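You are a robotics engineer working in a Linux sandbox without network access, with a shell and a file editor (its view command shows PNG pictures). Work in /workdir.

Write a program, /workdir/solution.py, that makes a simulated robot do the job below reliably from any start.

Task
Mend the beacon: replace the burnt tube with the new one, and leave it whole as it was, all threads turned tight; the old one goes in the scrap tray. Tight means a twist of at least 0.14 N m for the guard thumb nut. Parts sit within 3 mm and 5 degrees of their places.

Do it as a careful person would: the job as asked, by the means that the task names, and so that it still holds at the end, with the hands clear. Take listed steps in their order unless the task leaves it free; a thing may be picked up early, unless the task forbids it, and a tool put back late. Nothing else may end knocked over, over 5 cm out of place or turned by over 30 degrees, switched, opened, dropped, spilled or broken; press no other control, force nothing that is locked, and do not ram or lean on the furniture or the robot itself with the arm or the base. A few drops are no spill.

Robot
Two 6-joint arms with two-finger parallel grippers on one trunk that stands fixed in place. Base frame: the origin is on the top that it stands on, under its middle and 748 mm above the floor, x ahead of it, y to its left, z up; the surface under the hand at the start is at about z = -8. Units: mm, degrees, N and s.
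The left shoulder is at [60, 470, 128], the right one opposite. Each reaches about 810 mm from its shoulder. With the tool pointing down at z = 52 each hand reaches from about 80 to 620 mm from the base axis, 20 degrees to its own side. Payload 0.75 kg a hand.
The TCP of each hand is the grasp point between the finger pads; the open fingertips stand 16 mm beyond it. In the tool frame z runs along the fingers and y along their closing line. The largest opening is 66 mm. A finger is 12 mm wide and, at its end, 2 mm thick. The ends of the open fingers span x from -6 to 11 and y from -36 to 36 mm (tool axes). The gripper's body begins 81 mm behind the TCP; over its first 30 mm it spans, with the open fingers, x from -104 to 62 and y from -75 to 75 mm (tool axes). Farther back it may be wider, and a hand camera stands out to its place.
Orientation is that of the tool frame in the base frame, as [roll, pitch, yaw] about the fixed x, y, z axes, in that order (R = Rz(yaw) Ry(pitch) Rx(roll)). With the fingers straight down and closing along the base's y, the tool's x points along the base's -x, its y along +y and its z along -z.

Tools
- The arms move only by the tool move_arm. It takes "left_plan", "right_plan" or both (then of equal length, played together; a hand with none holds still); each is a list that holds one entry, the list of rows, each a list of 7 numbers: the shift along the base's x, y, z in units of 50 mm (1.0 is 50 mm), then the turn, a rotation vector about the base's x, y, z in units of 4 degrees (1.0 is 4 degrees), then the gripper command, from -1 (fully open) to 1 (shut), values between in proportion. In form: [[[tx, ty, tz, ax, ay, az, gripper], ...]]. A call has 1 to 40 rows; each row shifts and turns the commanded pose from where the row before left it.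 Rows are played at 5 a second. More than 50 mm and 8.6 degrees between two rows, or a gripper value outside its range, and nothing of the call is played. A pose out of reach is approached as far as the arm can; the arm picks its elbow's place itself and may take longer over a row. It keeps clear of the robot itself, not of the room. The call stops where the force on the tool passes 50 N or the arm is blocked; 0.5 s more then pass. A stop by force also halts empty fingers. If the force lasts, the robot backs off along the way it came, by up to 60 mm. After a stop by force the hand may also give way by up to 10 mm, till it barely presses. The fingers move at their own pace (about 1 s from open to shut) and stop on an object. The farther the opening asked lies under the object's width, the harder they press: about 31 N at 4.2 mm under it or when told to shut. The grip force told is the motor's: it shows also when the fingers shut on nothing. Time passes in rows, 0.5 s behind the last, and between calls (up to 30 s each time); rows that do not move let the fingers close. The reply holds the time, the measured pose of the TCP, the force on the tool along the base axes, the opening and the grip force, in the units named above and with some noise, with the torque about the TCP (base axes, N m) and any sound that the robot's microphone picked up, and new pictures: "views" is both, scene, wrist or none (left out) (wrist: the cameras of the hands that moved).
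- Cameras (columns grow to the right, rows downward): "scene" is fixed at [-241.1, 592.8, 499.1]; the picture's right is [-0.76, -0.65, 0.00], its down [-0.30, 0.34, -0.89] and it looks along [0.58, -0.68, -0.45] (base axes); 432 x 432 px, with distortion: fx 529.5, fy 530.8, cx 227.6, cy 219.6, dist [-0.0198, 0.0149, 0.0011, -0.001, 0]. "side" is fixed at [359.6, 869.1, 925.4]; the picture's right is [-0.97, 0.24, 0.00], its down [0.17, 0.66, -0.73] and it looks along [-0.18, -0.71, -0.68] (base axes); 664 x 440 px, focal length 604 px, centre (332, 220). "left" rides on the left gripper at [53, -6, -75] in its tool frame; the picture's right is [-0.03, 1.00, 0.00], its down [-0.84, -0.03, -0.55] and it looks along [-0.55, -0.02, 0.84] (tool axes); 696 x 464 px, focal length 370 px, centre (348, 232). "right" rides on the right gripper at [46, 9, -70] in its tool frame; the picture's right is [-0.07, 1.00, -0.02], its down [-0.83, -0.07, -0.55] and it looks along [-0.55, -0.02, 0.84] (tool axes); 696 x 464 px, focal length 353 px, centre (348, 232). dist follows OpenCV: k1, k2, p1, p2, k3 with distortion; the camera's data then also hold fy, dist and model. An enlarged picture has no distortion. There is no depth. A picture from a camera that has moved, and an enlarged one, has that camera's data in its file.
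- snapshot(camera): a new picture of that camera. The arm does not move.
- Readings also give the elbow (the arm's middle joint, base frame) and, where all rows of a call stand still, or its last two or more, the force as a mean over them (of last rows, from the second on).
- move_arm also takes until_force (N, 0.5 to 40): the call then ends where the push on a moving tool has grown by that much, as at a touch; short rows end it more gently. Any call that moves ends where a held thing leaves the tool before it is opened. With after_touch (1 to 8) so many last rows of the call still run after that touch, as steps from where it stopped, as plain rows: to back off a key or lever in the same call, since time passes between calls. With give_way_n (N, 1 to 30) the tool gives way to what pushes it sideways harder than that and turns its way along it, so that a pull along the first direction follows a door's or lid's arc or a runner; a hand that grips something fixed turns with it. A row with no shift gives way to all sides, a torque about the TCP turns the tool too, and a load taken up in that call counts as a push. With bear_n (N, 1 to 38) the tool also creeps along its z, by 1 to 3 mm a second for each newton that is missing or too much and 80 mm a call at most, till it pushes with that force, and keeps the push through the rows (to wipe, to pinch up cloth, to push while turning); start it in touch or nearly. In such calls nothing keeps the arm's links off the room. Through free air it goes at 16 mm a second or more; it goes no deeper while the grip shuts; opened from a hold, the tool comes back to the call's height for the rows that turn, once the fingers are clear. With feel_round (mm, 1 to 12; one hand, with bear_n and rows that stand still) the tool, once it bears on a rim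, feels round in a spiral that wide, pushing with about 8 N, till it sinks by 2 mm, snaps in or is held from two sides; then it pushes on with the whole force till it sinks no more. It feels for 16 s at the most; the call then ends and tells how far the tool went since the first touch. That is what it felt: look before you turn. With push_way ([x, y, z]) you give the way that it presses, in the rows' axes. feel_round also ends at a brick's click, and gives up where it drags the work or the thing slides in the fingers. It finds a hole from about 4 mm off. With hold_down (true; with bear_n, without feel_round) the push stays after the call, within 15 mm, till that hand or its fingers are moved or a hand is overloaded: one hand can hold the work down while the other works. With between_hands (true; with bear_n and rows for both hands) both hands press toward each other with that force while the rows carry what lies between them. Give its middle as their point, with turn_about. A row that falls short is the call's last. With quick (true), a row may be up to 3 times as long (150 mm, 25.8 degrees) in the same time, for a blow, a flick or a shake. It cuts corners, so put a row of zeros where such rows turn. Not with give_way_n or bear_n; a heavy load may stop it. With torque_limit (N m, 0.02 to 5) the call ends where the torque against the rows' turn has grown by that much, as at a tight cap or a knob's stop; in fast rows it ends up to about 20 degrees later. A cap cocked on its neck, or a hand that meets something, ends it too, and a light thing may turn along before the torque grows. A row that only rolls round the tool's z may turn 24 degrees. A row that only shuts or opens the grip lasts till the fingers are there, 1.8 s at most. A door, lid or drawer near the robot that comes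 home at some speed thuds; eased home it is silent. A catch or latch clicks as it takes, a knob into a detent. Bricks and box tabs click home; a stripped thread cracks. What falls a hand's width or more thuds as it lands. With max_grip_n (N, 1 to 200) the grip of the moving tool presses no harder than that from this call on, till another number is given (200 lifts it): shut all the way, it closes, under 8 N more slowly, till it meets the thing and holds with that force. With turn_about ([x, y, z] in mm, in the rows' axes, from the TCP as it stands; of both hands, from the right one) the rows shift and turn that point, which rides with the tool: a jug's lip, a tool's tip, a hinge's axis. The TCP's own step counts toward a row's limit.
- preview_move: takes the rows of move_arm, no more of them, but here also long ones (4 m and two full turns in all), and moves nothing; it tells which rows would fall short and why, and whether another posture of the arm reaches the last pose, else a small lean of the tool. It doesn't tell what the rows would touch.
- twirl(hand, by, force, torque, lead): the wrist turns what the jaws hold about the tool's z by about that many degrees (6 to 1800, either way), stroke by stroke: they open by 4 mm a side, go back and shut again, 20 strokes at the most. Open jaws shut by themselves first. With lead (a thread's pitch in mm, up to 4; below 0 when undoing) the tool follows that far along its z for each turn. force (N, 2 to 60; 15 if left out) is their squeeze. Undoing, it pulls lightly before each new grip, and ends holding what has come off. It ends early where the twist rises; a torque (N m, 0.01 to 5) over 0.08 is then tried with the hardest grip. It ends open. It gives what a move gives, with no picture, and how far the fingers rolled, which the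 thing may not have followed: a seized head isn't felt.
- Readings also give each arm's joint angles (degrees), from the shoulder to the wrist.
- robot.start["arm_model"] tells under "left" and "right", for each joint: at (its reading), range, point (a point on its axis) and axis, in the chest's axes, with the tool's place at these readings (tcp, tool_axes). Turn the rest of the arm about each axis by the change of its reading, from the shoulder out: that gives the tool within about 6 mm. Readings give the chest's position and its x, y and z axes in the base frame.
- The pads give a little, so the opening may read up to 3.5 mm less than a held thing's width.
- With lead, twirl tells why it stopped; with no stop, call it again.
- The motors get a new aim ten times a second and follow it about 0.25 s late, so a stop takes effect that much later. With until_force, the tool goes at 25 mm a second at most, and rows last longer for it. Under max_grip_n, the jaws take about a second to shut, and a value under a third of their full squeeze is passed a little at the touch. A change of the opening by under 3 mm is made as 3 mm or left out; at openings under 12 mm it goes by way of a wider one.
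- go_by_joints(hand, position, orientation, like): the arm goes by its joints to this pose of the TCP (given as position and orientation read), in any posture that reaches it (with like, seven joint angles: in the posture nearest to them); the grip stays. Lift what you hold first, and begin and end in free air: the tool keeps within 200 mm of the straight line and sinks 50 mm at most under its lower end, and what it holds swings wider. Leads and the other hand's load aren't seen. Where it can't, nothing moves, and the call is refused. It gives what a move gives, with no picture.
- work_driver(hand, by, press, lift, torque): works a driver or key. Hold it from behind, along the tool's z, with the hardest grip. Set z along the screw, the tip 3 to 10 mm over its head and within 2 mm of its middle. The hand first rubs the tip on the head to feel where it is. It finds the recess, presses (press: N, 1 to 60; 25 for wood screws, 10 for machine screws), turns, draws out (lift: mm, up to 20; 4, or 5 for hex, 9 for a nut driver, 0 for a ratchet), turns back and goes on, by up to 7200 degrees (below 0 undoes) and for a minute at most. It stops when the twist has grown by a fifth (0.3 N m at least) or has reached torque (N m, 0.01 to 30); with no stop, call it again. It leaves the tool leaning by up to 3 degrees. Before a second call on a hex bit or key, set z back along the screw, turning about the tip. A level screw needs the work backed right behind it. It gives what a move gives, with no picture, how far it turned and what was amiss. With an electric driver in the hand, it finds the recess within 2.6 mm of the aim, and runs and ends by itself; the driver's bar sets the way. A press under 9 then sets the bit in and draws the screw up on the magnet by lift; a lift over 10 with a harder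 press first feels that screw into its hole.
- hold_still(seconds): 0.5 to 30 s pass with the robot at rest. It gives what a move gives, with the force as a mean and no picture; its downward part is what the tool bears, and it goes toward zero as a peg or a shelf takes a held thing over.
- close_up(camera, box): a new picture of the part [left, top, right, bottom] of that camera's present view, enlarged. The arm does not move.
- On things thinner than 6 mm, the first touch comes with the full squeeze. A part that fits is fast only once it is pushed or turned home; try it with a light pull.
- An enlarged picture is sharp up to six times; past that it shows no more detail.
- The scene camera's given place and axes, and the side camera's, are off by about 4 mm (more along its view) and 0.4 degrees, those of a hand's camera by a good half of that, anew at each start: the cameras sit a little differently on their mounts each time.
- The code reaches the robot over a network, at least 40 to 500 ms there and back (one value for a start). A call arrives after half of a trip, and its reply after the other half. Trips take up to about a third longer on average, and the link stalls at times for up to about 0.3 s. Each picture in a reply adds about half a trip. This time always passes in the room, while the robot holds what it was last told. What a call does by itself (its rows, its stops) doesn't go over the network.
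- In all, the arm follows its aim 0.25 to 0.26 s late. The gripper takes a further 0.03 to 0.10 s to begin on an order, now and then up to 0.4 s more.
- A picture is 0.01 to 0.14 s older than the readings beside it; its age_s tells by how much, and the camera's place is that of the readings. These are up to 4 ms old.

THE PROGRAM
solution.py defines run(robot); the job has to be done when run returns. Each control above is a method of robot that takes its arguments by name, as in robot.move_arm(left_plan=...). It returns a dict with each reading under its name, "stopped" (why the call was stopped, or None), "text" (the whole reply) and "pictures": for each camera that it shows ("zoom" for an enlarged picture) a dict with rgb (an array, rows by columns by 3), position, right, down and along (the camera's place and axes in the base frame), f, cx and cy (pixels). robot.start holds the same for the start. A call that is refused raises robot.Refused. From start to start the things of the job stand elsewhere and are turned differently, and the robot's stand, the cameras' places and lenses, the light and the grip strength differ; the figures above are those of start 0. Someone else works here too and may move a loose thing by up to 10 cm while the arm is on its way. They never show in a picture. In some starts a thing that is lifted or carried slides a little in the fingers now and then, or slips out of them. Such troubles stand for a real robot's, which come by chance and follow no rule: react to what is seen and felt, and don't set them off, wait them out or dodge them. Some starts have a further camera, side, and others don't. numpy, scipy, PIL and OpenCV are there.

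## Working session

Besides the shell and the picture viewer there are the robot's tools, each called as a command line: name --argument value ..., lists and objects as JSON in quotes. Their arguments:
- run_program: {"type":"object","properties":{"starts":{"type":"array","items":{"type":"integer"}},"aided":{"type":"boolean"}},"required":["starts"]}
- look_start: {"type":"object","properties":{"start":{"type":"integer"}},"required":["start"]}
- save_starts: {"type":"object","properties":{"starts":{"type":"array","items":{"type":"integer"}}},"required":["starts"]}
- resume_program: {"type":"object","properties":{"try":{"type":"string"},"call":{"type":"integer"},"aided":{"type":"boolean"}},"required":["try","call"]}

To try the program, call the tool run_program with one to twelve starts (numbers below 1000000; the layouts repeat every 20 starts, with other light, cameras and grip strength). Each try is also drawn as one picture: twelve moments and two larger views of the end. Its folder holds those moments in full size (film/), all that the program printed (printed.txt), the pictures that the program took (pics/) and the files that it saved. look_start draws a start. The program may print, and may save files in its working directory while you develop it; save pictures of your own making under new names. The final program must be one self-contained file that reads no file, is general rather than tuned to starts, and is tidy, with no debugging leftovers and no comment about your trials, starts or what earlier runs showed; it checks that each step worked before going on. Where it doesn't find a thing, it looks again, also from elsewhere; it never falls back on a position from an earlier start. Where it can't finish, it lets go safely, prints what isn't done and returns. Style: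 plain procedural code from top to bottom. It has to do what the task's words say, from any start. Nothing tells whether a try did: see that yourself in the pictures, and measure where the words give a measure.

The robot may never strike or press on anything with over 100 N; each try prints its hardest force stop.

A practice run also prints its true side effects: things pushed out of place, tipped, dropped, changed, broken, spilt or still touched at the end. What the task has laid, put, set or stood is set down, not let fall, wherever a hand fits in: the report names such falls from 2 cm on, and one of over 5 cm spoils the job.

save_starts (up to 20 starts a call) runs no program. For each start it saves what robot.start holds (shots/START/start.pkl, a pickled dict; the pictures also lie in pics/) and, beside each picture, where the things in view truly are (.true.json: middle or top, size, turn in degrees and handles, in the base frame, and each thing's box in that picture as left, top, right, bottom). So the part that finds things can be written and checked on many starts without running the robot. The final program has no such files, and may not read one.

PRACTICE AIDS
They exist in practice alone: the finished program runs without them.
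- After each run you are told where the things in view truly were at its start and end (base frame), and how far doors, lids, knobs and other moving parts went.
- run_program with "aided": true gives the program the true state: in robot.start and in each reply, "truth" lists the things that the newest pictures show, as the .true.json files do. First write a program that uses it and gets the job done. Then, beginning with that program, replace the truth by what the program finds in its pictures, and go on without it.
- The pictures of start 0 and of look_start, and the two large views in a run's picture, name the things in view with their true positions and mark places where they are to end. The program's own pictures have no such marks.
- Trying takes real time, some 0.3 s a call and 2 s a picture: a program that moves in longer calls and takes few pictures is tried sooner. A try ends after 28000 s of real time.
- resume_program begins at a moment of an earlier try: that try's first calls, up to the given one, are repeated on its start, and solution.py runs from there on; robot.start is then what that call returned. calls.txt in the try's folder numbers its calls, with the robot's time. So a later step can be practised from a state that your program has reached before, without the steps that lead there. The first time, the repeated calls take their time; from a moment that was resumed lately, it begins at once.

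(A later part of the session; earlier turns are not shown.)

```bash
cd /workdir; ls; ls src dev; wc -l src/*
```

```text
dev
pics
runs
shots
solution.py
src
start0
dev:
a.py
build.py
cmd.py
e_survey.py
ed.py
ex16.py
exp.py
fake.py
fing.py
geo.py
jl.py
kin.py
kin2.py
lay.py
lg.py
lib.py
lib0.py
m0.png
m1.png
mont.py
motion.py
nutT.py
ov.py
rect.py
sag.py
sag2.py
sfm.py
sfm16.pkl
sfm2.pkl
stiff.py
t.png
t1.py
t2.png
t2.py
t3.py
t4.py
t5.py
tile.py
trace.txt
vision.py
wrap.py

src:
p1_arm.py
p2_shapes.py
p3_vision.py
p4_table.py
p5_parts.py
p6_nuts.py
p7_tube.py
p8_run.py
  303 src/p1_arm.py
  127 src/p2_shapes.py
  218 src/p3_vision.py
  230 src/p4_table.py
  473 src/p5_parts.py
  180 src/p6_nuts.py
  266 src/p7_tube.py
   62 src/p8_run.py
 1859 total
```

```bash
cd /workdir; cat src/p1*.py src/p2*.py
```

```text
"""Mend the beacon: take it apart, change the tube and put it together again.

Lengths are in mm, angles in degrees. A pose is a point p and a rotation R.
Things are measured by fitting their outlines to the hand cameras' pictures.
"""
import cv2
import numpy as np
from scipy import ndimage
from scipy.spatial import ConvexHull
from scipy.spatial.transform import Rotation

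S = {}  # what is known: readings, calibration, where the things are
HANDS = ("left", "right")
UP = np.array([0.0, 0.0, 1.0])


class Slipped(Exception):
    """A part has slipped out of the fingers."""


# ---------------------------------------------------------------- geometry

def norm(v):
    return np.linalg.norm(v, axis=-1)


def unit(v):
    return v / np.maximum(1e-9, norm(v))[..., None]


def turn(vector):
    return cv2.Rodrigues(np.radians(np.array(vector, float)))[0]


def turn_vector(R):
    return Rotation.from_matrix(R).as_rotvec(degrees=True)


def yawed(angle):
    return turn(UP * angle)


def heading(v):
    return np.degrees(np.arctan2(v[1], v[0]))


def tilt(R):
    return np.degrees(np.arccos(np.clip(R[2, 2], -1, 1)))


def wrap(angle):
    return (angle + 180) % 360 - 180


def leaning(angle, towards):
    """The turn that tips an upright thing's top towards a heading."""
    return turn(yawed(towards)[:, 1] * angle)


def down(yaw, lean=0):
    """Fingers down, the camera towards yaw, the hand leaning to the camera's side."""
    return yawed(yaw) @ turn([0, lean, 0]) @ np.diag([1.0, -1.0, -1.0])


# -------------------------------------------------------------------- arms

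SHOULDER = {"left": np.array([60.0, 470, 128]), "right": np.array([60.0, -470, 128])}
UPPER_ARM, FOREARM, WRIST_TO_TCP = 305.9, 300.0, 199.75
JOINT_LOW = {"left": [-150, -20, 26, -130, 20, -167],
             "right": [-150, -3, 26, -130, 20, -167]}  # a wall stands behind the right arm
JOINT_HIGH = [150, 77, 158, 130, 120, 167]
PLAY = np.outer([-1, 1], [0.25, 0.55, 0.38, 0.12, 0.12, 0.25])  # leads that overcome friction
SAG = np.array([0, 2.2, 1.7, 1.7, 1.7, 0]) / 1000  # degrees per mm of lever
STIFFNESS = np.array([0.75, 4.2, 2.6, 0.2, 0.65, 0.2])  # N m per degree
DROOP = np.array([0, 0, 0, 0.55, 0.2, 0])
TIP = np.array([3.3, 0, 16])  # midway between the fingertips, tool frame


def chain(hand, q):
    """The tool's pose at the joint angles q, with each joint's axis and pivot."""
    waist = yawed(q[0])
    upper = waist @ turn([0, q[1], 0])
    fore = upper @ turn([0, q[2], 0])
    rolled = fore @ yawed(q[3])
    R = rolled @ turn([0, q[4], 0]) @ yawed(q[5])
    elbow = SHOULDER[hand] + upper[:, 2] * UPPER_ARM
    wrist = elbow + fore[:, 2] * FOREARM
    axes = np.array([UP, waist[:, 1], waist[:, 1], fore[:, 2], rolled[:, 1], R[:, 2]])
    pivots = np.array([SHOULDER[hand], SHOULDER[hand], elbow, wrist, wrist, wrist])
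    return wrist + R[:, 2] * WRIST_TO_TCP, R, axes, pivots


def solve(hand, p, R):
    """The joint angles that give a pose."""
    w = p - R[:, 2] * WRIST_TO_TCP - SHOULDER[hand]
    cosine = (w @ w - UPPER_ARM ** 2 - FOREARM ** 2) / (2 * UPPER_ARM * FOREARM)
    bend = np.arccos(np.clip(cosine, -1, 1))
    lift = heading([w[2], norm(w[:2])]) - heading(
        [UPPER_ARM + FOREARM * np.cos(bend), FOREARM * np.sin(bend)])
    M = (yawed(heading(w)) @ turn([0, lift + np.degrees(bend), 0])).T @ R
    return np.array([heading(w), lift, np.degrees(bend), heading(M[:, 2]), tilt(M),
                     heading([-M[2, 0], M[2, 1]])])


def read_pose(hand):
    R = Rotation.from_euler("xyz", S["now"][hand + "_orientation"], degrees=True)
    return np.array(S["now"][hand + "_position"], float), R.as_matrix()


def droop(hand, q):
    """How far the hand's weight bends the wrist beyond what its motors read."""
    _, R, axes, _ = chain(hand, q)
    return DROOP * (axes[:, 1] * R[0, 2] - axes[:, 0] * R[1, 2])


def sag(hand, q):
    """How far the motors have to aim beyond q to bear the arm's weight."""
    p, _, axes, pivots = chain(hand, q)
    return SAG * np.cross(axes, p - pivots)[:, 2]


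def corrected(hand, read, errors):
    """The true pose for a read one.

    errors: six joint offsets, the arm's shift, the camera's shift and its turn.
    """
    q = solve(hand, *read)
    p, R = chain(hand, q + errors[:6] + droop(hand, q))[:2]
    return p + errors[6:9], R


def pose(hand):
    return corrected(hand, read_pose(hand), S["errors"][hand])


def joints(hand):
    return solve(hand, *read_pose(hand))


def joints_for(hand, p, R):
    errors = S["errors"][hand]
    q = solve(hand, p - errors[6:9], R) - errors[:6]
    return q - droop(hand, q)


def overreach(hand, p, R):
    """The vector by which a pose is too far from the shoulder."""
    wrist = p - R[:, 2] * WRIST_TO_TCP - SHOULDER[hand]
    return unit(wrist) * max(0, norm(wrist) - 597)


def strain(hand, p, R):
    """How far a pose lies outside the arm's easy reach; 0 inside it."""
    q = joints_for(hand, p, R)
    arm = np.linspace(SHOULDER[hand], p - R[:, 2] * WRIST_TO_TCP, 25)
    by_mast = max(0, 78 - norm(arm[:, :2] - [-10, 0]).min())
    return abs(q - np.clip(q, JOINT_LOW[hand], JOINT_HIGH)).sum() + norm(overreach(hand, p, R)) + by_mast


def opening(hand):
    return S["now"][hand + "_width"]


def call(control, **arguments):
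    reply = getattr(S["robot"], control)(**arguments)
    S["now"] = {**S["now"], **reply}
    S["heard"] += str(reply.get("heard", ""))
    return reply


def row(hand, shift=(0, 0, 0), rotation=(0, 0, 0), width=None):
    width = S["width"][hand] if width is None else width
    return np.r_[np.divide(shift, 50), np.divide(rotation, 4), np.clip(1 - width / 33, -1, 1)].tolist()


def slack_aim(hand):
    """The motors' aim at which the arm rests where it is without pushing."""
    q = joints(hand)
    return chain(hand, q + sag(hand, q) + S["play"][hand].mean(0))[:2]


def play(hand, rows, **options):
    """Play rows and keep track of the motors' aim; tell why the rows were stopped, or None."""
    for i in range(0, len(rows), 40):
        reply = call("move_arm", **{hand + "_plan": [rows[i:i + 40]]}, **options)
        p, R = S["aim"][hand]
        for played in np.array(rows[i:i + 40]):
            p, R = p + 50 * played[:3], turn(4 * played[3:6]) @ R
        stopped = reply["stopped"] or "out of reach" * ("out of reach" in reply["text"])
        S["aim"][hand] = slack_aim(hand) if stopped else (p, R)
        watch_hold(hand)
        if stopped:
            return stopped
    return None


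def grip(hand, width, force=200):
    S["width"][hand] = min(width, 66)
    play(hand, [row(hand)] * 2, max_grip_n=force)


def plan_rows(hand, goal, step, push=0):
    """Rows that lead straight to the joint angles goal, and the lead against friction at their end.

    push: how much farther the motors are to aim in order to bear on something.
    """
    start, bounds = joints(hand), S["play"][hand]
    first, last = chain(hand, start)[0], chain(hand, goal)[0]
    excess = wrap(solve(hand, *S["aim"][hand]) - start - sag(hand, start))
    pushed = excess - np.clip(excess, *bounds)
    span = max(norm(last - first), norm(chain(hand, goal + push)[0] - chain(hand, start + pushed)[0]))
    count = int(span / step) + 1
    while True:
        rows, (p, R), q, lead = [], S["aim"][hand], start, excess - pushed
        for share in np.arange(1, count + 1) / count:
            next_q = solve(hand, first + (last - first) * share, chain(hand, start + (goal - start) * share)[1])
            q, lead = next_q, np.clip(lead + 12 * wrap(next_q - q), *bounds)
            aim = chain(hand, q + sag(hand, q) + lead + pushed + (push - pushed) * share)
            rows.append(row(hand, aim[0] - p, turn_vector(aim[1] @ R.T)))
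            p, R = aim[:2]
        sizes = np.maximum(norm(np.array(rows)[:, :3]) / 0.98, norm(np.array(rows)[:, 3:6]) / 2.1)
        if sizes.max() < 1 or count > 200:
            return rows + [row(hand)] * int(sizes[-1] > 0.3), lead
        count = max(count + 1, int(count * np.median(sizes)))


def move(hand, p, R, step=30):
    """One straight move; how it falls short teaches the friction in each joint."""
    goal = joints_for(hand, p - overreach(hand, p, R), R)
    rows, lead = plan_rows(hand, goal, step)
    stopped = play(hand, rows)
    if not stopped:
        used = S["play"][hand] == lead
        learnt = S["play"][hand] + (used + 0.4 * used[::-1]) * wrap(goal - joints(hand))
        low, high = np.clip(learnt, PLAY - PLAY[1] - 0.5, PLAY + PLAY[1] + 0.5)
        S["play"][hand] = np.array([np.minimum(low, high - 0.05), np.maximum(high, low + 0.05)])
    return stopped


def working_point(hand):
    """The point of the tool frame that has to be exact: the fingertips or the foot of their load."""
    return S["held"][hand]["p"] if hand in S["held"] else TIP


def miss(hand, p, R):
    at, now_R = pose(hand)
    return at - p + (now_R - R) @ working_point(hand)


def by_wrist(hand, p, R, way=UP):
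    """The pose, tipped a little so that the wrist alone makes up for a small sideways miss."""
    (at, now_R), point, wrist = pose(hand), working_point(hand), -UP * WRIST_TO_TCP
    aside = at - p + (now_R - R) @ wrist
    aside -= way * (aside @ way)
    lever = R @ (wrist - point)
    tipped = turn(np.degrees(np.cross(lever, aside * (norm(aside) < 3))) / (lever @ lever)) @ R
    return p + (R - tipped) @ point, tipped


def settle(hand, p, R, within=0.6, tries=6):
    """Move until the hand rests sideways within a tolerance of a pose."""
    for _ in range(tries):
        off = miss(hand, p, R)
        level = abs(off[2]) < max(1.5, 2.5 * within)
        if level and norm(off[:2]) < within and norm(turn_vector(R @ pose(hand)[1].T)) < 1.2:
            return
        move(hand, *by_wrist(hand, p + UP * off[2] * level, R))


def lower(hand, p, R, step=5, way=-UP):
    """Creep along a line to p. Tell how far short the hand stayed on meeting something."""
    short, stalls, free = -miss(hand, p, R) @ way, 0, S["play"][hand]
    while short > 0.6 and stalls < 2:
        stride = min(step, short)
        move(hand, *by_wrist(hand, p - way * (short - stride), R, way))
        left = -miss(hand, p, R) @ way
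        stalls = stalls + 1 if short - left < 0.25 * stride else 0
        if short - left > 0.8 * stride:
            free = S["play"][hand]
        short = left
    S["play"][hand] = free
    return short


def press(hand, p, R, force, point=TIP):
    """Keep a pose against something while a point of the tool bears on it with a force."""
    goal = joints_for(hand, p, R)
    at, now_R, axes, pivots = chain(hand, goal)
    push = np.cross(axes, at + now_R @ point - pivots) @ force / 1000 / STIFFNESS
    return play(hand, plan_rows(hand, goal, 6, push)[0] + [row(hand)])


def ease(hand):
    """Take back the push that the motors have built up."""
    (p, R), (slack_p, slack_R) = S["aim"][hand], slack_aim(hand)
    shift, rotation = slack_p - p, turn_vector(slack_R @ R.T)
    count = int(norm(shift) / 10 + norm(rotation) / 5) + 1
    play(hand, [row(hand, shift / count, rotation / count)] * count)


def rise(hand, by, step=30):
    p, R = pose(hand)
    move(hand, p + UP * by, R, step)

# ------------------------------------------------------------------ shapes
# A shape is a list of convex solids and a list of creases. An edge is a row:
# point, direction, shade (1: lighter inside, -1: darker inside, 0: either).

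def outline(corners, step=1.5, shade=0):
    corners = np.array(corners, float)
    sides = np.roll(corners, -1, axis=0) - corners
    run = np.r_[0, np.cumsum(norm(sides))]
    at = np.arange(step / 2, run[-1], step)
    i = np.searchsorted(run, at) - 1
    along = unit(sides[i])
    return np.c_[corners[i] + along * (at - run[i])[:, None], along, np.full(len(at), shade)]


def hoop(r, z, x=0, count=36):
    a = np.linspace(0, 2 * np.pi, count, endpoint=False)
    return np.c_[x + r * np.cos(a), r * np.sin(a), np.full(count, z)]


def circle(r, z, x=0, shade=0):
    return outline(hoop(r, z, x, 90), np.clip(r / 10, 1.2, 3), shade)


def solid(points, shade=0, step=1.5, seen=True, opaque=True):
    points = np.array(points, float)
    planes = np.unique(ConvexHull(points).equations.round(3), axis=0)
    return dict(points=points, planes=planes, shade=shade, step=step, seen=seen, opaque=opaque)


def lathe(profile, x=0, **looks):
    return solid(np.vstack([hoop(r, z, x) for r, z in profile]), **looks)


def box(xs, ys, zs):
    return np.array([[x, y, z] for x in xs for y in ys for z in zs], float)


def slab(x, y, r, profile):
    """A block with round corners, given by how far its side steps in at each height."""
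    corners = box((r - x, x - r), (r - y, y - r), (0,))
    return solid([c + point for c in corners for inset, z in profile
                  for point in hoop(r - inset, z, count=16) if (point * c > -1).all()], step=2.5)


STUDS = (60, -60)
#GEO
GEO=dict(L=79.68,W=50.58,H=29.16,r=5.82,rt=4.75,ib=0.07,sr=2.88,st=1.89,sz=21.7,br=7.69,bz=4.92,ri=34.41,rz=3.84,ay0=39.57,ay1=45.93,ax=4.62,fr=19.84,fz=3.1,tr=11.84,tz=19.01,gb=19.6,gr=20.13,gz=11.35,gi=12.26,gt=15.0,lb=22.7,lr=23.15,lz=56.5,lt=20.57,lh=60.15,df=32.89,dz=4.73,dr=27.14,d1=62.56,d2r=23.19,d2=70,d3r=8,d3=74.5,nr=10.36,nz=2.48,nh=13.3,ni=3.22,go=38.95,gn=28.32,gh=2.39,tw=10.72,tl=71.66,hr=3.4,kr=11.35,k0=76.43,k1=92.41)
def make_shapes(g):
    g=type('g',(),g)
    rim, tabs = circle(g.go, g.gh), outline([[g.tl,g.tw,g.gh],[-g.tl,g.tw,g.gh],[-g.tl,-g.tw,g.gh],[g.tl,-g.tw,g.gh]],2)
    return {
    "base": ([slab(g.L, g.W, g.r, [(g.rt, 0), (.3*g.rt, -.3*g.rt), (0, -g.rt), (g.ib, 3-g.H), (g.ib+.9, .9-g.H)])]
             + [lathe([(g.sr, g.bz), (g.sr, g.sz - 1.3), (g.st, g.sz)], x, shade=1) for x in STUDS]
             + [lathe([(g.br, 0), (g.br, g.bz)], x, shade=-1) for x in STUDS],
             [circle(g.ri, g.rz, shade=-1), outline([[0, -g.ay0, 0], [-g.ax, -g.ay1, 0], [g.ax, -g.ay1, 0]], 1, 1)]),
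    "tube": ([lathe([(g.fr, 0), (g.fr, g.fz)]), lathe([(g.tr, g.fz), (g.tr, g.tz - .8), (g.tr - .8, g.tz)]),
              lathe([(5, 19), (9.5, 26), (9.5, 47), (3, 50)], seen=False)], [circle(g.tr - .4, g.tz - .4)]),
    "ring": ([lathe([(g.gb, 0), (g.gr, g.gz), (g.gi, g.gt)])], [circle(g.gr, g.gz), circle(g.gi, g.gt)]),
    "lens": ([lathe([(g.lb, 0), (g.lr, 5), (g.lr, g.lz), (g.lt, g.lh)])], []),
    "dome": ([lathe([(g.df, g.dz - .1), (g.df, g.dz)]), lathe([(g.dr, g.dz), (g.dr, g.d1), (g.d2r, g.d2), (g.d3r, g.d3)])], []),
    "guard": ([lathe([(g.kr, g.k0), (g.kr, g.k1 - 1), (g.kr - 1, g.k1)]),
               lathe([(35, 3), (35, 70), (20, 80)], seen=False, opaque=False), lathe([(g.go, 0), (g.go, g.gh)], seen=False),
               solid(box((-g.tl, g.tl), (-g.tw, g.tw), (0, g.gh)), seen=False)],
              [rim[abs(rim[:, 1]) > 9.3], tabs[abs(tabs[:, 0]) > 38], circle(g.gn, g.gh), circle(g.hr, g.gh, 60), circle(g.hr, g.gh, -60), circle(g.kr-.4, g.k1-.4)]),
    "tray": ([solid(box((-75, 75), (-59, 59), (0, 39)))], []),
    "nut": ([lathe([(g.nr, g.nz), (g.nr, g.nh)], step=1)], [circle(g.nr, g.nh), circle(g.ni, g.nh)]),
    }
SHAPES = make_shapes(GEO)
#END
BLOCK = SHAPES["base"][0][0]
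BASE_HEIGHT = 34
SEAT = {"tube": 0, "ring": 3.1, "lens": 0, "dome": 0, "guard": 5, "nut": 7.2}  # over the base's top
NOTHING = dict(p=np.zeros(3), R=np.eye(3), size=1, shape=([], []))
HAND_POINTS = np.vstack([  # the rail and the two camera brackets
    box((-19, 0, 19), np.linspace(-76, 76, 11), (-75,)),
    box((42, 62), (-15, 0, 15), (-72, -95)),
    box((-104, -80, -55), (-25, 0, 25), (-100, -125, -150))])


def finger_sections(width):
    """The corners of one finger at its tip, its middle and its root."""
    sections = (box((-1.7, 8.35), (0, 1.66), (16,)), box((-17.5, 17.7), (4.2, 21.3), (-30,)),
                box((-29, 29), (5, 28), (-40, -60)))
    return [corners + [0, width / 2 + 0.25, 0] for corners in sections]


def fingers(p, R, width):
    tip, middle, root = finger_sections(width)
    solids = [solid(np.vstack([middle, end]) * [1, side, 1], shade=-1, seen=end is tip)
              for side in (1, -1) for end in (tip, root)]
    return dict(p=p, R=R, size=1, shape=(solids, []))


def thing(kind, p, R):
    return dict(kind=kind, p=np.array(p, float), R=R, size=S["size"], shape=SHAPES[kind])


def to_world(t, points):
    return t["p"] + np.asarray(points) @ t["R"].T * t["size"]


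def to_local(t, points):
    return (points - t["p"]) @ t["R"] / t["size"]


def along_with(t, other, p, R):
    """The pose that is to another thing as (p, R) is to t."""
    return to_world(other, to_local(t, p)), other["R"] @ t["R"].T @ R


def seated(kind, x=0):
    """A part in its place on the base."""
    return thing(kind, to_world(S["base"], [x, 0, SEAT[kind]]), S["base"]["R"])


def assembly(parts):
    """The shape of the base with parts, given as (kind, x), in their places."""
    solids, creases = map(list, SHAPES["base"])
    for kind, x in parts:
        at = np.array([x, 0, SEAT[kind]])
        for s in SHAPES[kind][0]:
            planes = np.c_[s["planes"][:, :3], s["planes"] @ np.r_[-at, 1]]
            solids.append(dict(s, points=s["points"] + at, planes=planes))
        creases += [crease + np.r_[at, 0, 0, 0, 0] for crease in SHAPES[kind][1]]
    return solids, creases
```

```bash
cd /workdir; cat src/p3*.py src/p4*.py
```

```text
# ---------------------------------------------------------------- pictures

def aim_camera(view, errors):
    """Give a view the camera's true pose."""
    p, R = corrected(view["hand"], view["read"], errors)
    view["C"] = p + R @ (view["mount"][0] + errors[9:12])
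    view["R"] = R @ turn(errors[12:15]) @ view["mount"][1]
    view["fingers"] = dict(view["fingers"], p=p, R=R)
    return view


def look(hand):
    picture = call("snapshot", camera=hand)["pictures"][hand]
    p, R = read_pose(hand)
    axes = np.array([picture["right"], picture["down"], picture["along"]]).T
    view = dict(hand=hand, read=(p, R), fingers=fingers(p, R, opening(hand)),
                mount=(R.T @ (picture["position"] - p), R.T @ Rotation.from_matrix(axes).as_matrix()),
                image=cv2.GaussianBlur(picture["rgb"].astype(np.float32), (0, 0), 0.8),
                f=picture["f"], centre=np.array([picture["cx"], picture["cy"]]) - 0.5)
    return aim_camera(view, S["errors"][hand])


def project(view, points):
    seen = (points - view["C"]) @ view["R"]
    return seen[..., :2] / np.maximum(seen[..., 2:], 1e-3) * view["f"] + view["centre"]


def at_height(view, pixel, z):
    ray = view["R"] @ np.r_[(pixel - view["centre"]) / view["f"], 1]
    return view["C"] + ray * (z - view["C"][2]) / ray[2]


def in_view(view, pixels):
    return ((pixels > 2) & (pixels < np.array(view["image"].shape[1::-1]) - 3)).all(-1)


def sample(image, pixels):
    """The image's values at any array of pixels."""
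    flat = np.zeros((pixels.size // 2048 + 1, 1024, 2), np.float32)
    flat.flat[:pixels.size] = pixels.clip(-9, 9999).ravel()
    values = cv2.remap(image, flat, None, cv2.INTER_LINEAR, borderMode=cv2.BORDER_REPLICATE)
    values = values.reshape((-1,) + image.shape[2:])[:pixels.size // 2]
    return values.reshape(pixels.shape[:-1] + image.shape[2:])


def hues(view):
    """Red over green and green over blue, as logarithms."""
    return -np.diff(np.log(cv2.GaussianBlur(view["image"], (0, 0), 1) + 8))


def bare_table(view):
    """1 where the picture has the table's colour."""
    if "table" not in view:
        alike = norm(hues(view) - S["table hue"][view["hand"]]) < 0.085
        light = view["image"].mean(-1)
        alike &= light > 45
        alike &= light > 0.5 * np.median(light[alike] if alike.any() else 0)
        view["table"] = cv2.medianBlur(alike.astype(np.uint8), 5).astype(np.float32)
    return view["table"]


def plain(view):
    """Where the picture is white or grey."""
    return norm(hues(view) - S["table hue"][view["hand"]] - [0.16, 0.14]) < 0.13


def redness(view):
    hue = hues(view) - S["table hue"][view["hand"]]
    return np.float32((hue[..., 0] > 0.6) & (hue[..., 1] < 0.6))


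def blobs(mask, least):
    """The pixels of each patch in a mask, the largest first."""
    count, labels, stats, _ = cv2.connectedComponentsWithStats(mask.astype(np.uint8))
    order = sorted(range(1, count), key=lambda i: -stats[i, cv2.CC_STAT_AREA])
    return [np.argwhere(labels == i)[:, ::-1] for i in order if stats[i, cv2.CC_STAT_AREA] > least]


# ---------------------------------------------------------- fitting shapes

def hidden(t, points, camera, margin):
    """Which points a thing hides from a camera."""
    points, camera = to_local(t, points), to_local(t, camera)
    result = np.zeros(len(points), bool)
    for s in t["shape"][0]:
        if s["opaque"]:
            a = points @ s["planes"][:, :3].T + s["planes"][:, 3] - margin
            b = s["planes"] @ np.r_[camera, 1] - margin
            crossing = a / np.where(abs(a - b) < 1e-9, 1e-9, a - b)
            enters = np.where(a > b, crossing, 0).max(1, initial=0)
            result |= enters < np.where(a <= b, crossing, 1).min(1, initial=1)
    return result


def edges(view, t, others=()):
    """The edges of a thing that a view should show."""
    solids, creases = t["shape"]
    camera, found = to_local(t, view["C"]), list(creases)
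    for s in solids:
        if s["seen"]:
            ahead = unit(s["points"].mean(0) - camera)
            across = unit(np.cross(ahead, [0.6, 0.1, 0.2]))
            seen = (s["points"] - camera) @ np.array([across, np.cross(ahead, across), ahead]).T
            flat = (1000 * seen[:, :2] / np.maximum(seen[:, 2:], 1)).astype(np.float32)
            rim = cv2.convexHull(flat, clockwise=True, returnPoints=False)[:, 0]
            found.append(outline(s["points"][rim], s["step"], s["shade"]))
    E = np.vstack(found)
    E = np.c_[to_world(t, E[:, :3]), E[:, 3:6] @ t["R"].T, E[:, 6]]
    E = E[~hidden(t, E[:, :3], view["C"], -0.3)]
    for other in others:
        E = E[~hidden(other, E[:, :3], view["C"], 0.7)]
    return E


def shown(view, t):
    """The share of a thing's edges that is in the picture and clear of the fingers."""
    pixels = project(view, edges(view, t, [view["fingers"]])[:, :3])
    return in_view(view, pixels).sum() / max(len(edges(view, t)), 1)


def edge_pixels(view, E):
    pixels = project(view, E[:, :3])
    along = unit(project(view, E[:, :3] + 0.2 * E[:, 3:6]) - pixels)
    return pixels, along[:, ::-1] * [-1, 1]


def match_edges(view, E, reach):
    """For each edge point: itself, its pixel and normal, the way to the picture's edge, a weight."""
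    E = E[in_view(view, project(view, E[:, :3]))]
    pixels, normals = edge_pixels(view, E)
    steps = np.arange(-reach - 1.5, reach + 1.6, 0.5)
    across = pixels[:, None] + steps[:, None] * normals[:, None]
    along = (normals[:, ::-1] * [1.5, -1.5])[:, None]
    profile = sum(sample(view["image"], across + k * along) for k in (-1, 0, 1)) / 3
    change = profile[:, 2:] - profile[:, :-2]
    slope, steps = norm(change), steps[2:-2]
    before, here, after = slope[:, :-2], slope[:, 1:-1], slope[:, 2:]
    peak = (here >= before) & (here > after) & (change[:, 1:-1].sum(-1) * E[:, 6:] <= 0)
    merit = peak * np.sqrt(np.clip(here - 3, 0, 40)) * np.exp(-(steps / reach) ** 2)
    best = np.arange(len(E)), merit.argmax(1)
    found = merit[best] > 0
    finer = 0.25 * (before - after)[best] / np.minimum((before - 2 * here + after)[best], -1e-6)
    weights = np.clip((here[best] - 3) / 6, 0, 1) * found
    return E[:, :3], pixels, normals, steps[best[1]] + finer * found, weights


def robust_step(J, misses, weights, spread, x, sigma):
    """A least-squares step that discounts stray edges and keeps x within about sigma."""
    step = np.zeros(len(x))
    for _ in range(4):
        w = 0.3 * weights / (spread + (misses - J @ step) ** 2 / spread) ** 2
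        step = np.linalg.solve(J.T @ (J * w[:, None]) + np.diag(1 / sigma ** 2),
                               J.T @ (w * misses) - x / sigma ** 2)
    return step


def moved(t, x):
    return dict(t, p=t["p"] + x[:3], R=turn(x[3:6]) @ t["R"])


def fit(views, t, sigma, others=(), reaches=(6, 4, 3, 2, 2)):
    """Shift and turn a thing, by about sigma, onto its edges. "match" is the share found."""
    sigma, x = np.maximum(sigma, 1e-3), np.zeros(6)
    for reach in reaches:
        now, rows = moved(t, x), []
        for view in views:
            E = edges(view, now, [*others, view["fingers"]])
            points, _, normals, misses, weights = match_edges(view, E, reach)
            seen = (points - view["C"]) @ view["R"]
            slope = np.c_[normals, -(normals * seen[:, :2]).sum(1) / seen[:, 2]]
            slope = slope * view["f"] / seen[:, 2:] @ view["R"].T
            rows.append(np.c_[slope, np.radians(np.cross(points - now["p"], slope)), misses, weights])
        rows = np.vstack(rows)
        J, misses, weights = rows[:, :6], rows[:, 6], rows[:, 7]
        step = robust_step(J, misses, weights, reach / 2, x, sigma)
        x += step
    return dict(moved(t, x), match=weights @ (abs(misses - J @ step) < 1) / max(len(rows), 40))


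def edge_field(view):
    """The direction of the edges round each pixel, as a doubled angle."""
    if "field" not in view:
        gx, gy = cv2.Sobel(view["image"], -1, 1, 0) / 8, cv2.Sobel(view["image"], -1, 0, 1) / 8
        xx, xy, yy = (gx * gx).sum(2), (gx * gy).sum(2), (gy * gy).sum(2)
        field = np.dstack([xx - yy, 2 * xy]) / (xx + yy + 30)[..., None]
        view["field"] = cv2.GaussianBlur(field, (0, 0), 1.5)
    return view["field"]


def search(view, guesses, span, sigma, others=(), tries=4):
    """Slide each guess over a span in x, y and z, and fit the likeliest places."""
    step = 3 * norm(guesses[0]["p"] - view["C"]) / view["f"]
    ticks = [np.arange(-int(s / step), int(s / step) + 1) * step for s in span]
    shifts = np.stack(np.meshgrid(*ticks), -1).reshape(-1, 3)
    likely = []
    for t in guesses:
        E = edges(view, t, others)
        E = E[::max(1, len(E) // 90)]
        nx, ny = edge_pixels(view, E)[1].T
        pixels = project(view, E[:, :3] + shifts[:, None])
        agreement = (sample(edge_field(view), pixels) * np.c_[nx * nx - ny * ny, 2 * nx * ny]).sum(-1)
        score = (agreement * in_view(view, pixels)).sum(1) / max(len(E), 1)
        for _ in range(tries):
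            best = shifts[score.argmax()]
            likely.append((score.max(), dict(t, p=t["p"] + best)))
            score[norm(shifts - best) < 2.5 * step] = -1
    likely.sort(key=lambda pair: -pair[0])
    return max((fit([view], t, sigma, others) for _, t in likely[:tries]), key=lambda t: t["match"])


def spun(t, angles):
    return [dict(t, R=yawed(angle) @ t["R"]) for angle in angles]


def raised(t, by):
    return dict(t, p=t["p"] + UP * by)


# --------------------------------------------------- the table and its map

CELL = 5
GRID = np.stack(np.meshgrid(np.arange(-200, 700, CELL), np.arange(-650, 700, CELL), 0.0,
                            indexing="ij"), -1)[:, :, 0]
HOME = {"left": np.array([330.0, 380, 330]), "right": np.array([310.0, -330, 330])}


def table_height():
    return S["level"] - BASE_HEIGHT * S["size"]


def cells(points):
    index = np.round((points[..., :2] - GRID[0, 0, :2]) / CELL).astype(int)
    return np.clip(index, 0, np.array(GRID.shape[:2]) - 1)


def body(t):
    return to_world(t, np.vstack([s["points"] for s in t["shape"][0]]))


def footprint(points):
    """The cells under a convex body."""
    rim = cv2.convexHull(cells(points)[:, ::-1].astype(np.int32))
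    return cv2.fillConvexPoly(np.zeros(GRID.shape[:2], np.uint8), rim, 1) > 0


def distance_from(mask):
    return ndimage.distance_transform_edt(~mask) * CELL


def carve(views):
    """Map the heights of all that is not known by name: what hides the bare table is solid."""
    heights = np.full(GRID.shape[:2], 300.0)
    paper = np.zeros(GRID.shape[:2])
    for view in views:
        for z in range(288, -1, -12):
            pixels = project(view, GRID + UP * (table_height() + z))
            empty = in_view(view, pixels) & (sample(bare_table(view), pixels) > 0.9)
            heights[empty] = np.minimum(heights[empty], z)
        vote = (view["image"].mean(-1) > 60) * np.where(plain(view), 1, -1)
        paper += in_view(view, pixels) * sample(vote.astype(np.float32), pixels)
    depth = np.zeros(GRID.shape[1])
    for i in range(cells(np.array([150, 0]))[0], len(GRID)):  # the leaflet leans back from its foot
        depth = (depth + CELL) * (heights[i] > 0)
        heights[i] = np.minimum(heights[i], np.where(paper[i] > 0, 20, 140) + 1.6 * depth)
    heights = ndimage.median_filter(heights, 3)
    heights[(GRID[..., 0] < 30) & (abs(GRID[..., 1]) < 350)] = 0  # open air behind the table
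    for t in S["things"].values():
        heights[distance_from(footprint(body(t))) < 18] = 0
    S["fixed"] = heights


def height_map(but=()):
    """How high things stand over the table, leaving out those named."""
    heights = S["fixed"].copy()
    x, y = GRID[..., 0], GRID[..., 1]
    heights[np.hypot(x, y) < 60] = 110  # the mast's foot
    heights[(x < 25) & (abs(y) < 30)] = 600  # and its pole
    for name, t in S["things"].items():
        for s in t["shape"][0] if name not in but else ():
            points = to_world(t, s["points"])
            under = footprint(points)
            heights[under] = np.maximum(heights[under], points[:, 2].max() - table_height())
    return heights


def hand_points(p, R, width):
    """Points all over the hand, but for its fingertips."""
    tip, middle, root = finger_sections(width)
    finger = np.vstack([*np.linspace(tip, middle, 7)[1:], root])
    return p + np.vstack([finger, finger * [1, -1, 1], HAND_POINTS]) @ R.T


def crowding(heights, p, R, width):
    """0 where the hand has room to spare, growing as it comes near things or into them."""
    points = hand_points(p, R, width)
    total = 0
    for spread, weight in ((0, 1), (8, 0.3), (18, 0.05)):
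        near = (points + hoop(spread, 0, count=6)[:, None]).reshape(-1, 3)
        depth = heights[tuple(cells(near).T)] + table_height() + 5 - near[:, 2]
        total += weight * np.clip(depth.max(), 0, 20)
    return total


def facing(target, R, distance):
    """Where the TCP has to be for its camera to show a target clear of the fingers."""
    return target - R @ (np.array([50, 0, -73]) + distance * np.array([-0.36, 0, 0.93]))


def survey(shift=0):
    """Look over the whole table from above with both hands."""
    for hand in HANDS:
        p, R = pose(hand)
        move(hand, [p[0] - 20, p[1], 330], R)
    views = []
    for hand, side in zip(HANDS, (1, -1)):
        for x, y, lean in ((320, 200, 10), (210, 110, 10), (90, 100, 0), (90, 170, 22), (220, 240, 15)):
            move(hand, [x, side * (y + shift), 330], down(180, -lean), 45)
            views.append(look(hand))
        move(hand, HOME[hand], down(180), 45)
        views.append(look(hand))
        seen = np.vstack([hues(v)[v["image"].mean(-1) > 60] for v in views if v["hand"] == hand])
        counts = ndimage.gaussian_filter(np.histogram2d(*seen.T, 100, [[-1, 1], [-1, 1]])[0], 1)
        common = np.argwhere((counts == ndimage.maximum_filter(counts, 7)) & (counts > 0.2 * counts.max()))
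        S["table hue"][hand] = min(common, key=sum) / 50 - 0.99  # the bluest common colour
    return views


# ------------------------------------------------------------- calibration

def whole_beacon(p, R):
    return dict(thing("base", p, R), shape=assembly(S["fitted"]))


def sight_beacon(views):
    """Find the whole beacon by its amber dome; give the views that agree on it, each with its fit."""
    found = []
    for view in views:
        hue = hues(view)
        amber = ndimage.binary_closing((hue[..., 0] > 0.3) & (hue[..., 1] > 0.7), iterations=4)
        for blob in blobs(amber, 400)[:3]:
            guess = whole_beacon(at_height(view, blob.mean(0), 75) - UP * 45, np.eye(3))
            t = search(view, spun(guess, range(-180, 0, 9)), [20, 20, 0], [9, 9, 15, 3, 3, 5],
                       [view["fingers"]])
            if t["match"] > 0.5 and shown(view, t) > 0.4:
                found.append((view, t))
    if not found:
        return []
    best = max(found, key=lambda pair: pair[1]["match"] * shown(*pair))[1]
    found = [(view, t if t["R"][:, 0] @ best["R"][:, 0] > 0 else dict(t, R=t["R"] @ yawed(180)))
             for view, t in found]
    return [(view, t) for view, t in found
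            if norm(t["p"] - best["p"]) < 90 and t["R"][:, 0] @ best["R"][:, 0] > 0.97]


def calibrate(sightings):
    """Find both arms' errors, and the beacon's place and size, from views of it and of the fingers."""
    def unpack(x):
        base = dict(whole_beacon(x[30:33], yawed(x[33])), size=1 + x[34])
        return dict(left=x[:15], right=x[15:30]), base

    def misses(x, pairs):
        errors, base = unpack(x)
        result = []
        for view, on_base, points, targets, normals, _ in pairs:
            aim_camera(view, errors[view["hand"]])
            pixels = project(view, to_world(base if on_base else view["fingers"], points))
            result.append(((targets - pixels) * normals).sum(1))
        return np.concatenate(result)

    arm_sigma = [1.5, 1.5, 1.5, 3, 3, 3, 1, 1, 1, 2.2, 2.2, 2.2, 0.2, 0.2, 0.2]
    sigma = np.array(arm_sigma * 2 + [1e4, 1e4, 1e4, 1e4, 0.03])
    x = np.r_[np.zeros(30), sightings[-1][1]["p"], heading(sightings[-1][1]["R"][:, 0]), 0]
    fits = [(view, True, dict(t)) for view, t in sightings]
    for view in S["finger views"]:
        fits.append((view, False, fit([dict(view, fingers=NOTHING)], view["fingers"], [3, 3, 3, 0, 0, 0],
                                      reaches=(14, 10, 6, 4, 3, 2))))
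    for reach, spreads in ((3, (50, 10, 3, 1)), (3, (1, 1)), (2, (0.7, 0.7))):
        pairs = []
        for view, on_base, t in fits:
            E = edges(view, t, [view["fingers"]] * on_base)
            points, pixels, normals, way, weights = match_edges(view, E, reach)
            pairs.append((view, on_base, to_local(t, points), pixels + normals * way[:, None], normals, weights))
        weights = np.concatenate([pair[-1] for pair in pairs])
        for spread in spreads:
            now = misses(x, pairs)
            J = np.array([now - misses(x + nudge, pairs) for nudge in np.eye(len(x)) / 1000]).T * 1000
            x += robust_step(J, now, weights * max(spread, 1) ** 2, spread, x, sigma)
        left = misses(x, pairs)
        errors, base = unpack(x)
        fits = [(view, on_base, base if on_base else view["fingers"]) for view, on_base, _ in fits]
    S.update(errors=errors, size=base["size"], base=base, level=base["p"][2])
    S["things"]["base"] = base
    return np.mean(abs(left[weights > 0]) < 1)


def close_sightings(hand, count):
    """See the beacon from near by, in postures as unlike one another as there is room for."""
    heights, target = height_map(), S["base"]["p"] + UP * 20
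    home = heading(SHOULDER[hand] - target)
    turns = [leaning(lean, home + side) @ down(yaw) for lean in (0, 15, 30, 45)
             for side in (-60, -30, 0, 30, 60) for yaw in home + np.arange(-100, 101, 25)]
    poses = [(facing(target, R, distance), R) for R in turns for distance in (215, 270)]
    poses = [(p, R) for p, R in poses if p[2] > target[2] + 125
             and strain(hand, p, R) == 0 and crowding(heights, p, R, 66) == 0]
    postures = np.array([joints_for(hand, *pair) for pair in poses]).reshape(-1, 6) * [1, 2, 2, 1.5, 1.5, 0.6]
    chosen = [postures[:, 1].argmax()] if poses else []
    while 0 < len(chosen) < count:
        chosen.append(norm(postures[:, None] - postures[chosen]).min(1).argmax())
    sightings = []
    for i in sorted(set(chosen), key=lambda i: postures[i, 5]):
        if not sightings:
            move(hand, (poses[i][0] + HOME[hand] * [1, 1, 1.3]) / 2, down(180), 45)
        move(hand, *poses[i], 40)
        view = look(hand)
        t = search(view, [S["base"]], [20, 20, 0], [9, 9, 9, 3, 3, 3], [view["fingers"]])
        sightings.append((view, t))
    move(hand, (pose(hand)[0] + HOME[hand] * [1, 1, 1.3]) / 2, down(180), 45)
    move(hand, HOME[hand], down(180), 45)
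    return [(view, t) for view, t in sightings if t["match"] > 0.45]


def take_bearings():
    """Survey the table, calibrate the arms on the beacon and give the views."""
    views = survey()
    sightings = sight_beacon(views)
    if not sightings:
        views += survey(60)
        sightings = sight_beacon(views)
    if not sightings:
        raise RuntimeError("the beacon was not found")
    S["finger views"] = views[2::3]
    calibrate(sightings)
    carve([aim_camera(view, S["errors"][view["hand"]]) for view in views])
    sightings = [(view, S["base"]) for view, _ in sightings]
    S["main"] = min(HANDS, key=lambda hand: norm(SHOULDER[hand] - S["base"]["p"]))
    for hand in HANDS:
        closer = close_sightings(hand, 6 if hand == S["main"] else 4)
        sightings += closer
        views += [view for view, _ in closer]
    if calibrate(sightings) < 0.6:
        raise RuntimeError("the views of the beacon do not agree")
    arrow = [sum(sample(view["image"], project(view, to_world(S["base"], [0, y, 0]))).sum()
                 for view, _ in sightings) for y in (-43.5, 43.5)]
    if arrow[1] > arrow[0]:  # the base's -y is the side with the white arrow
        S["base"]["R"] = S["base"]["R"] @ yawed(180)
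    return [aim_camera(view, S["errors"][view["hand"]]) for view in views]
```

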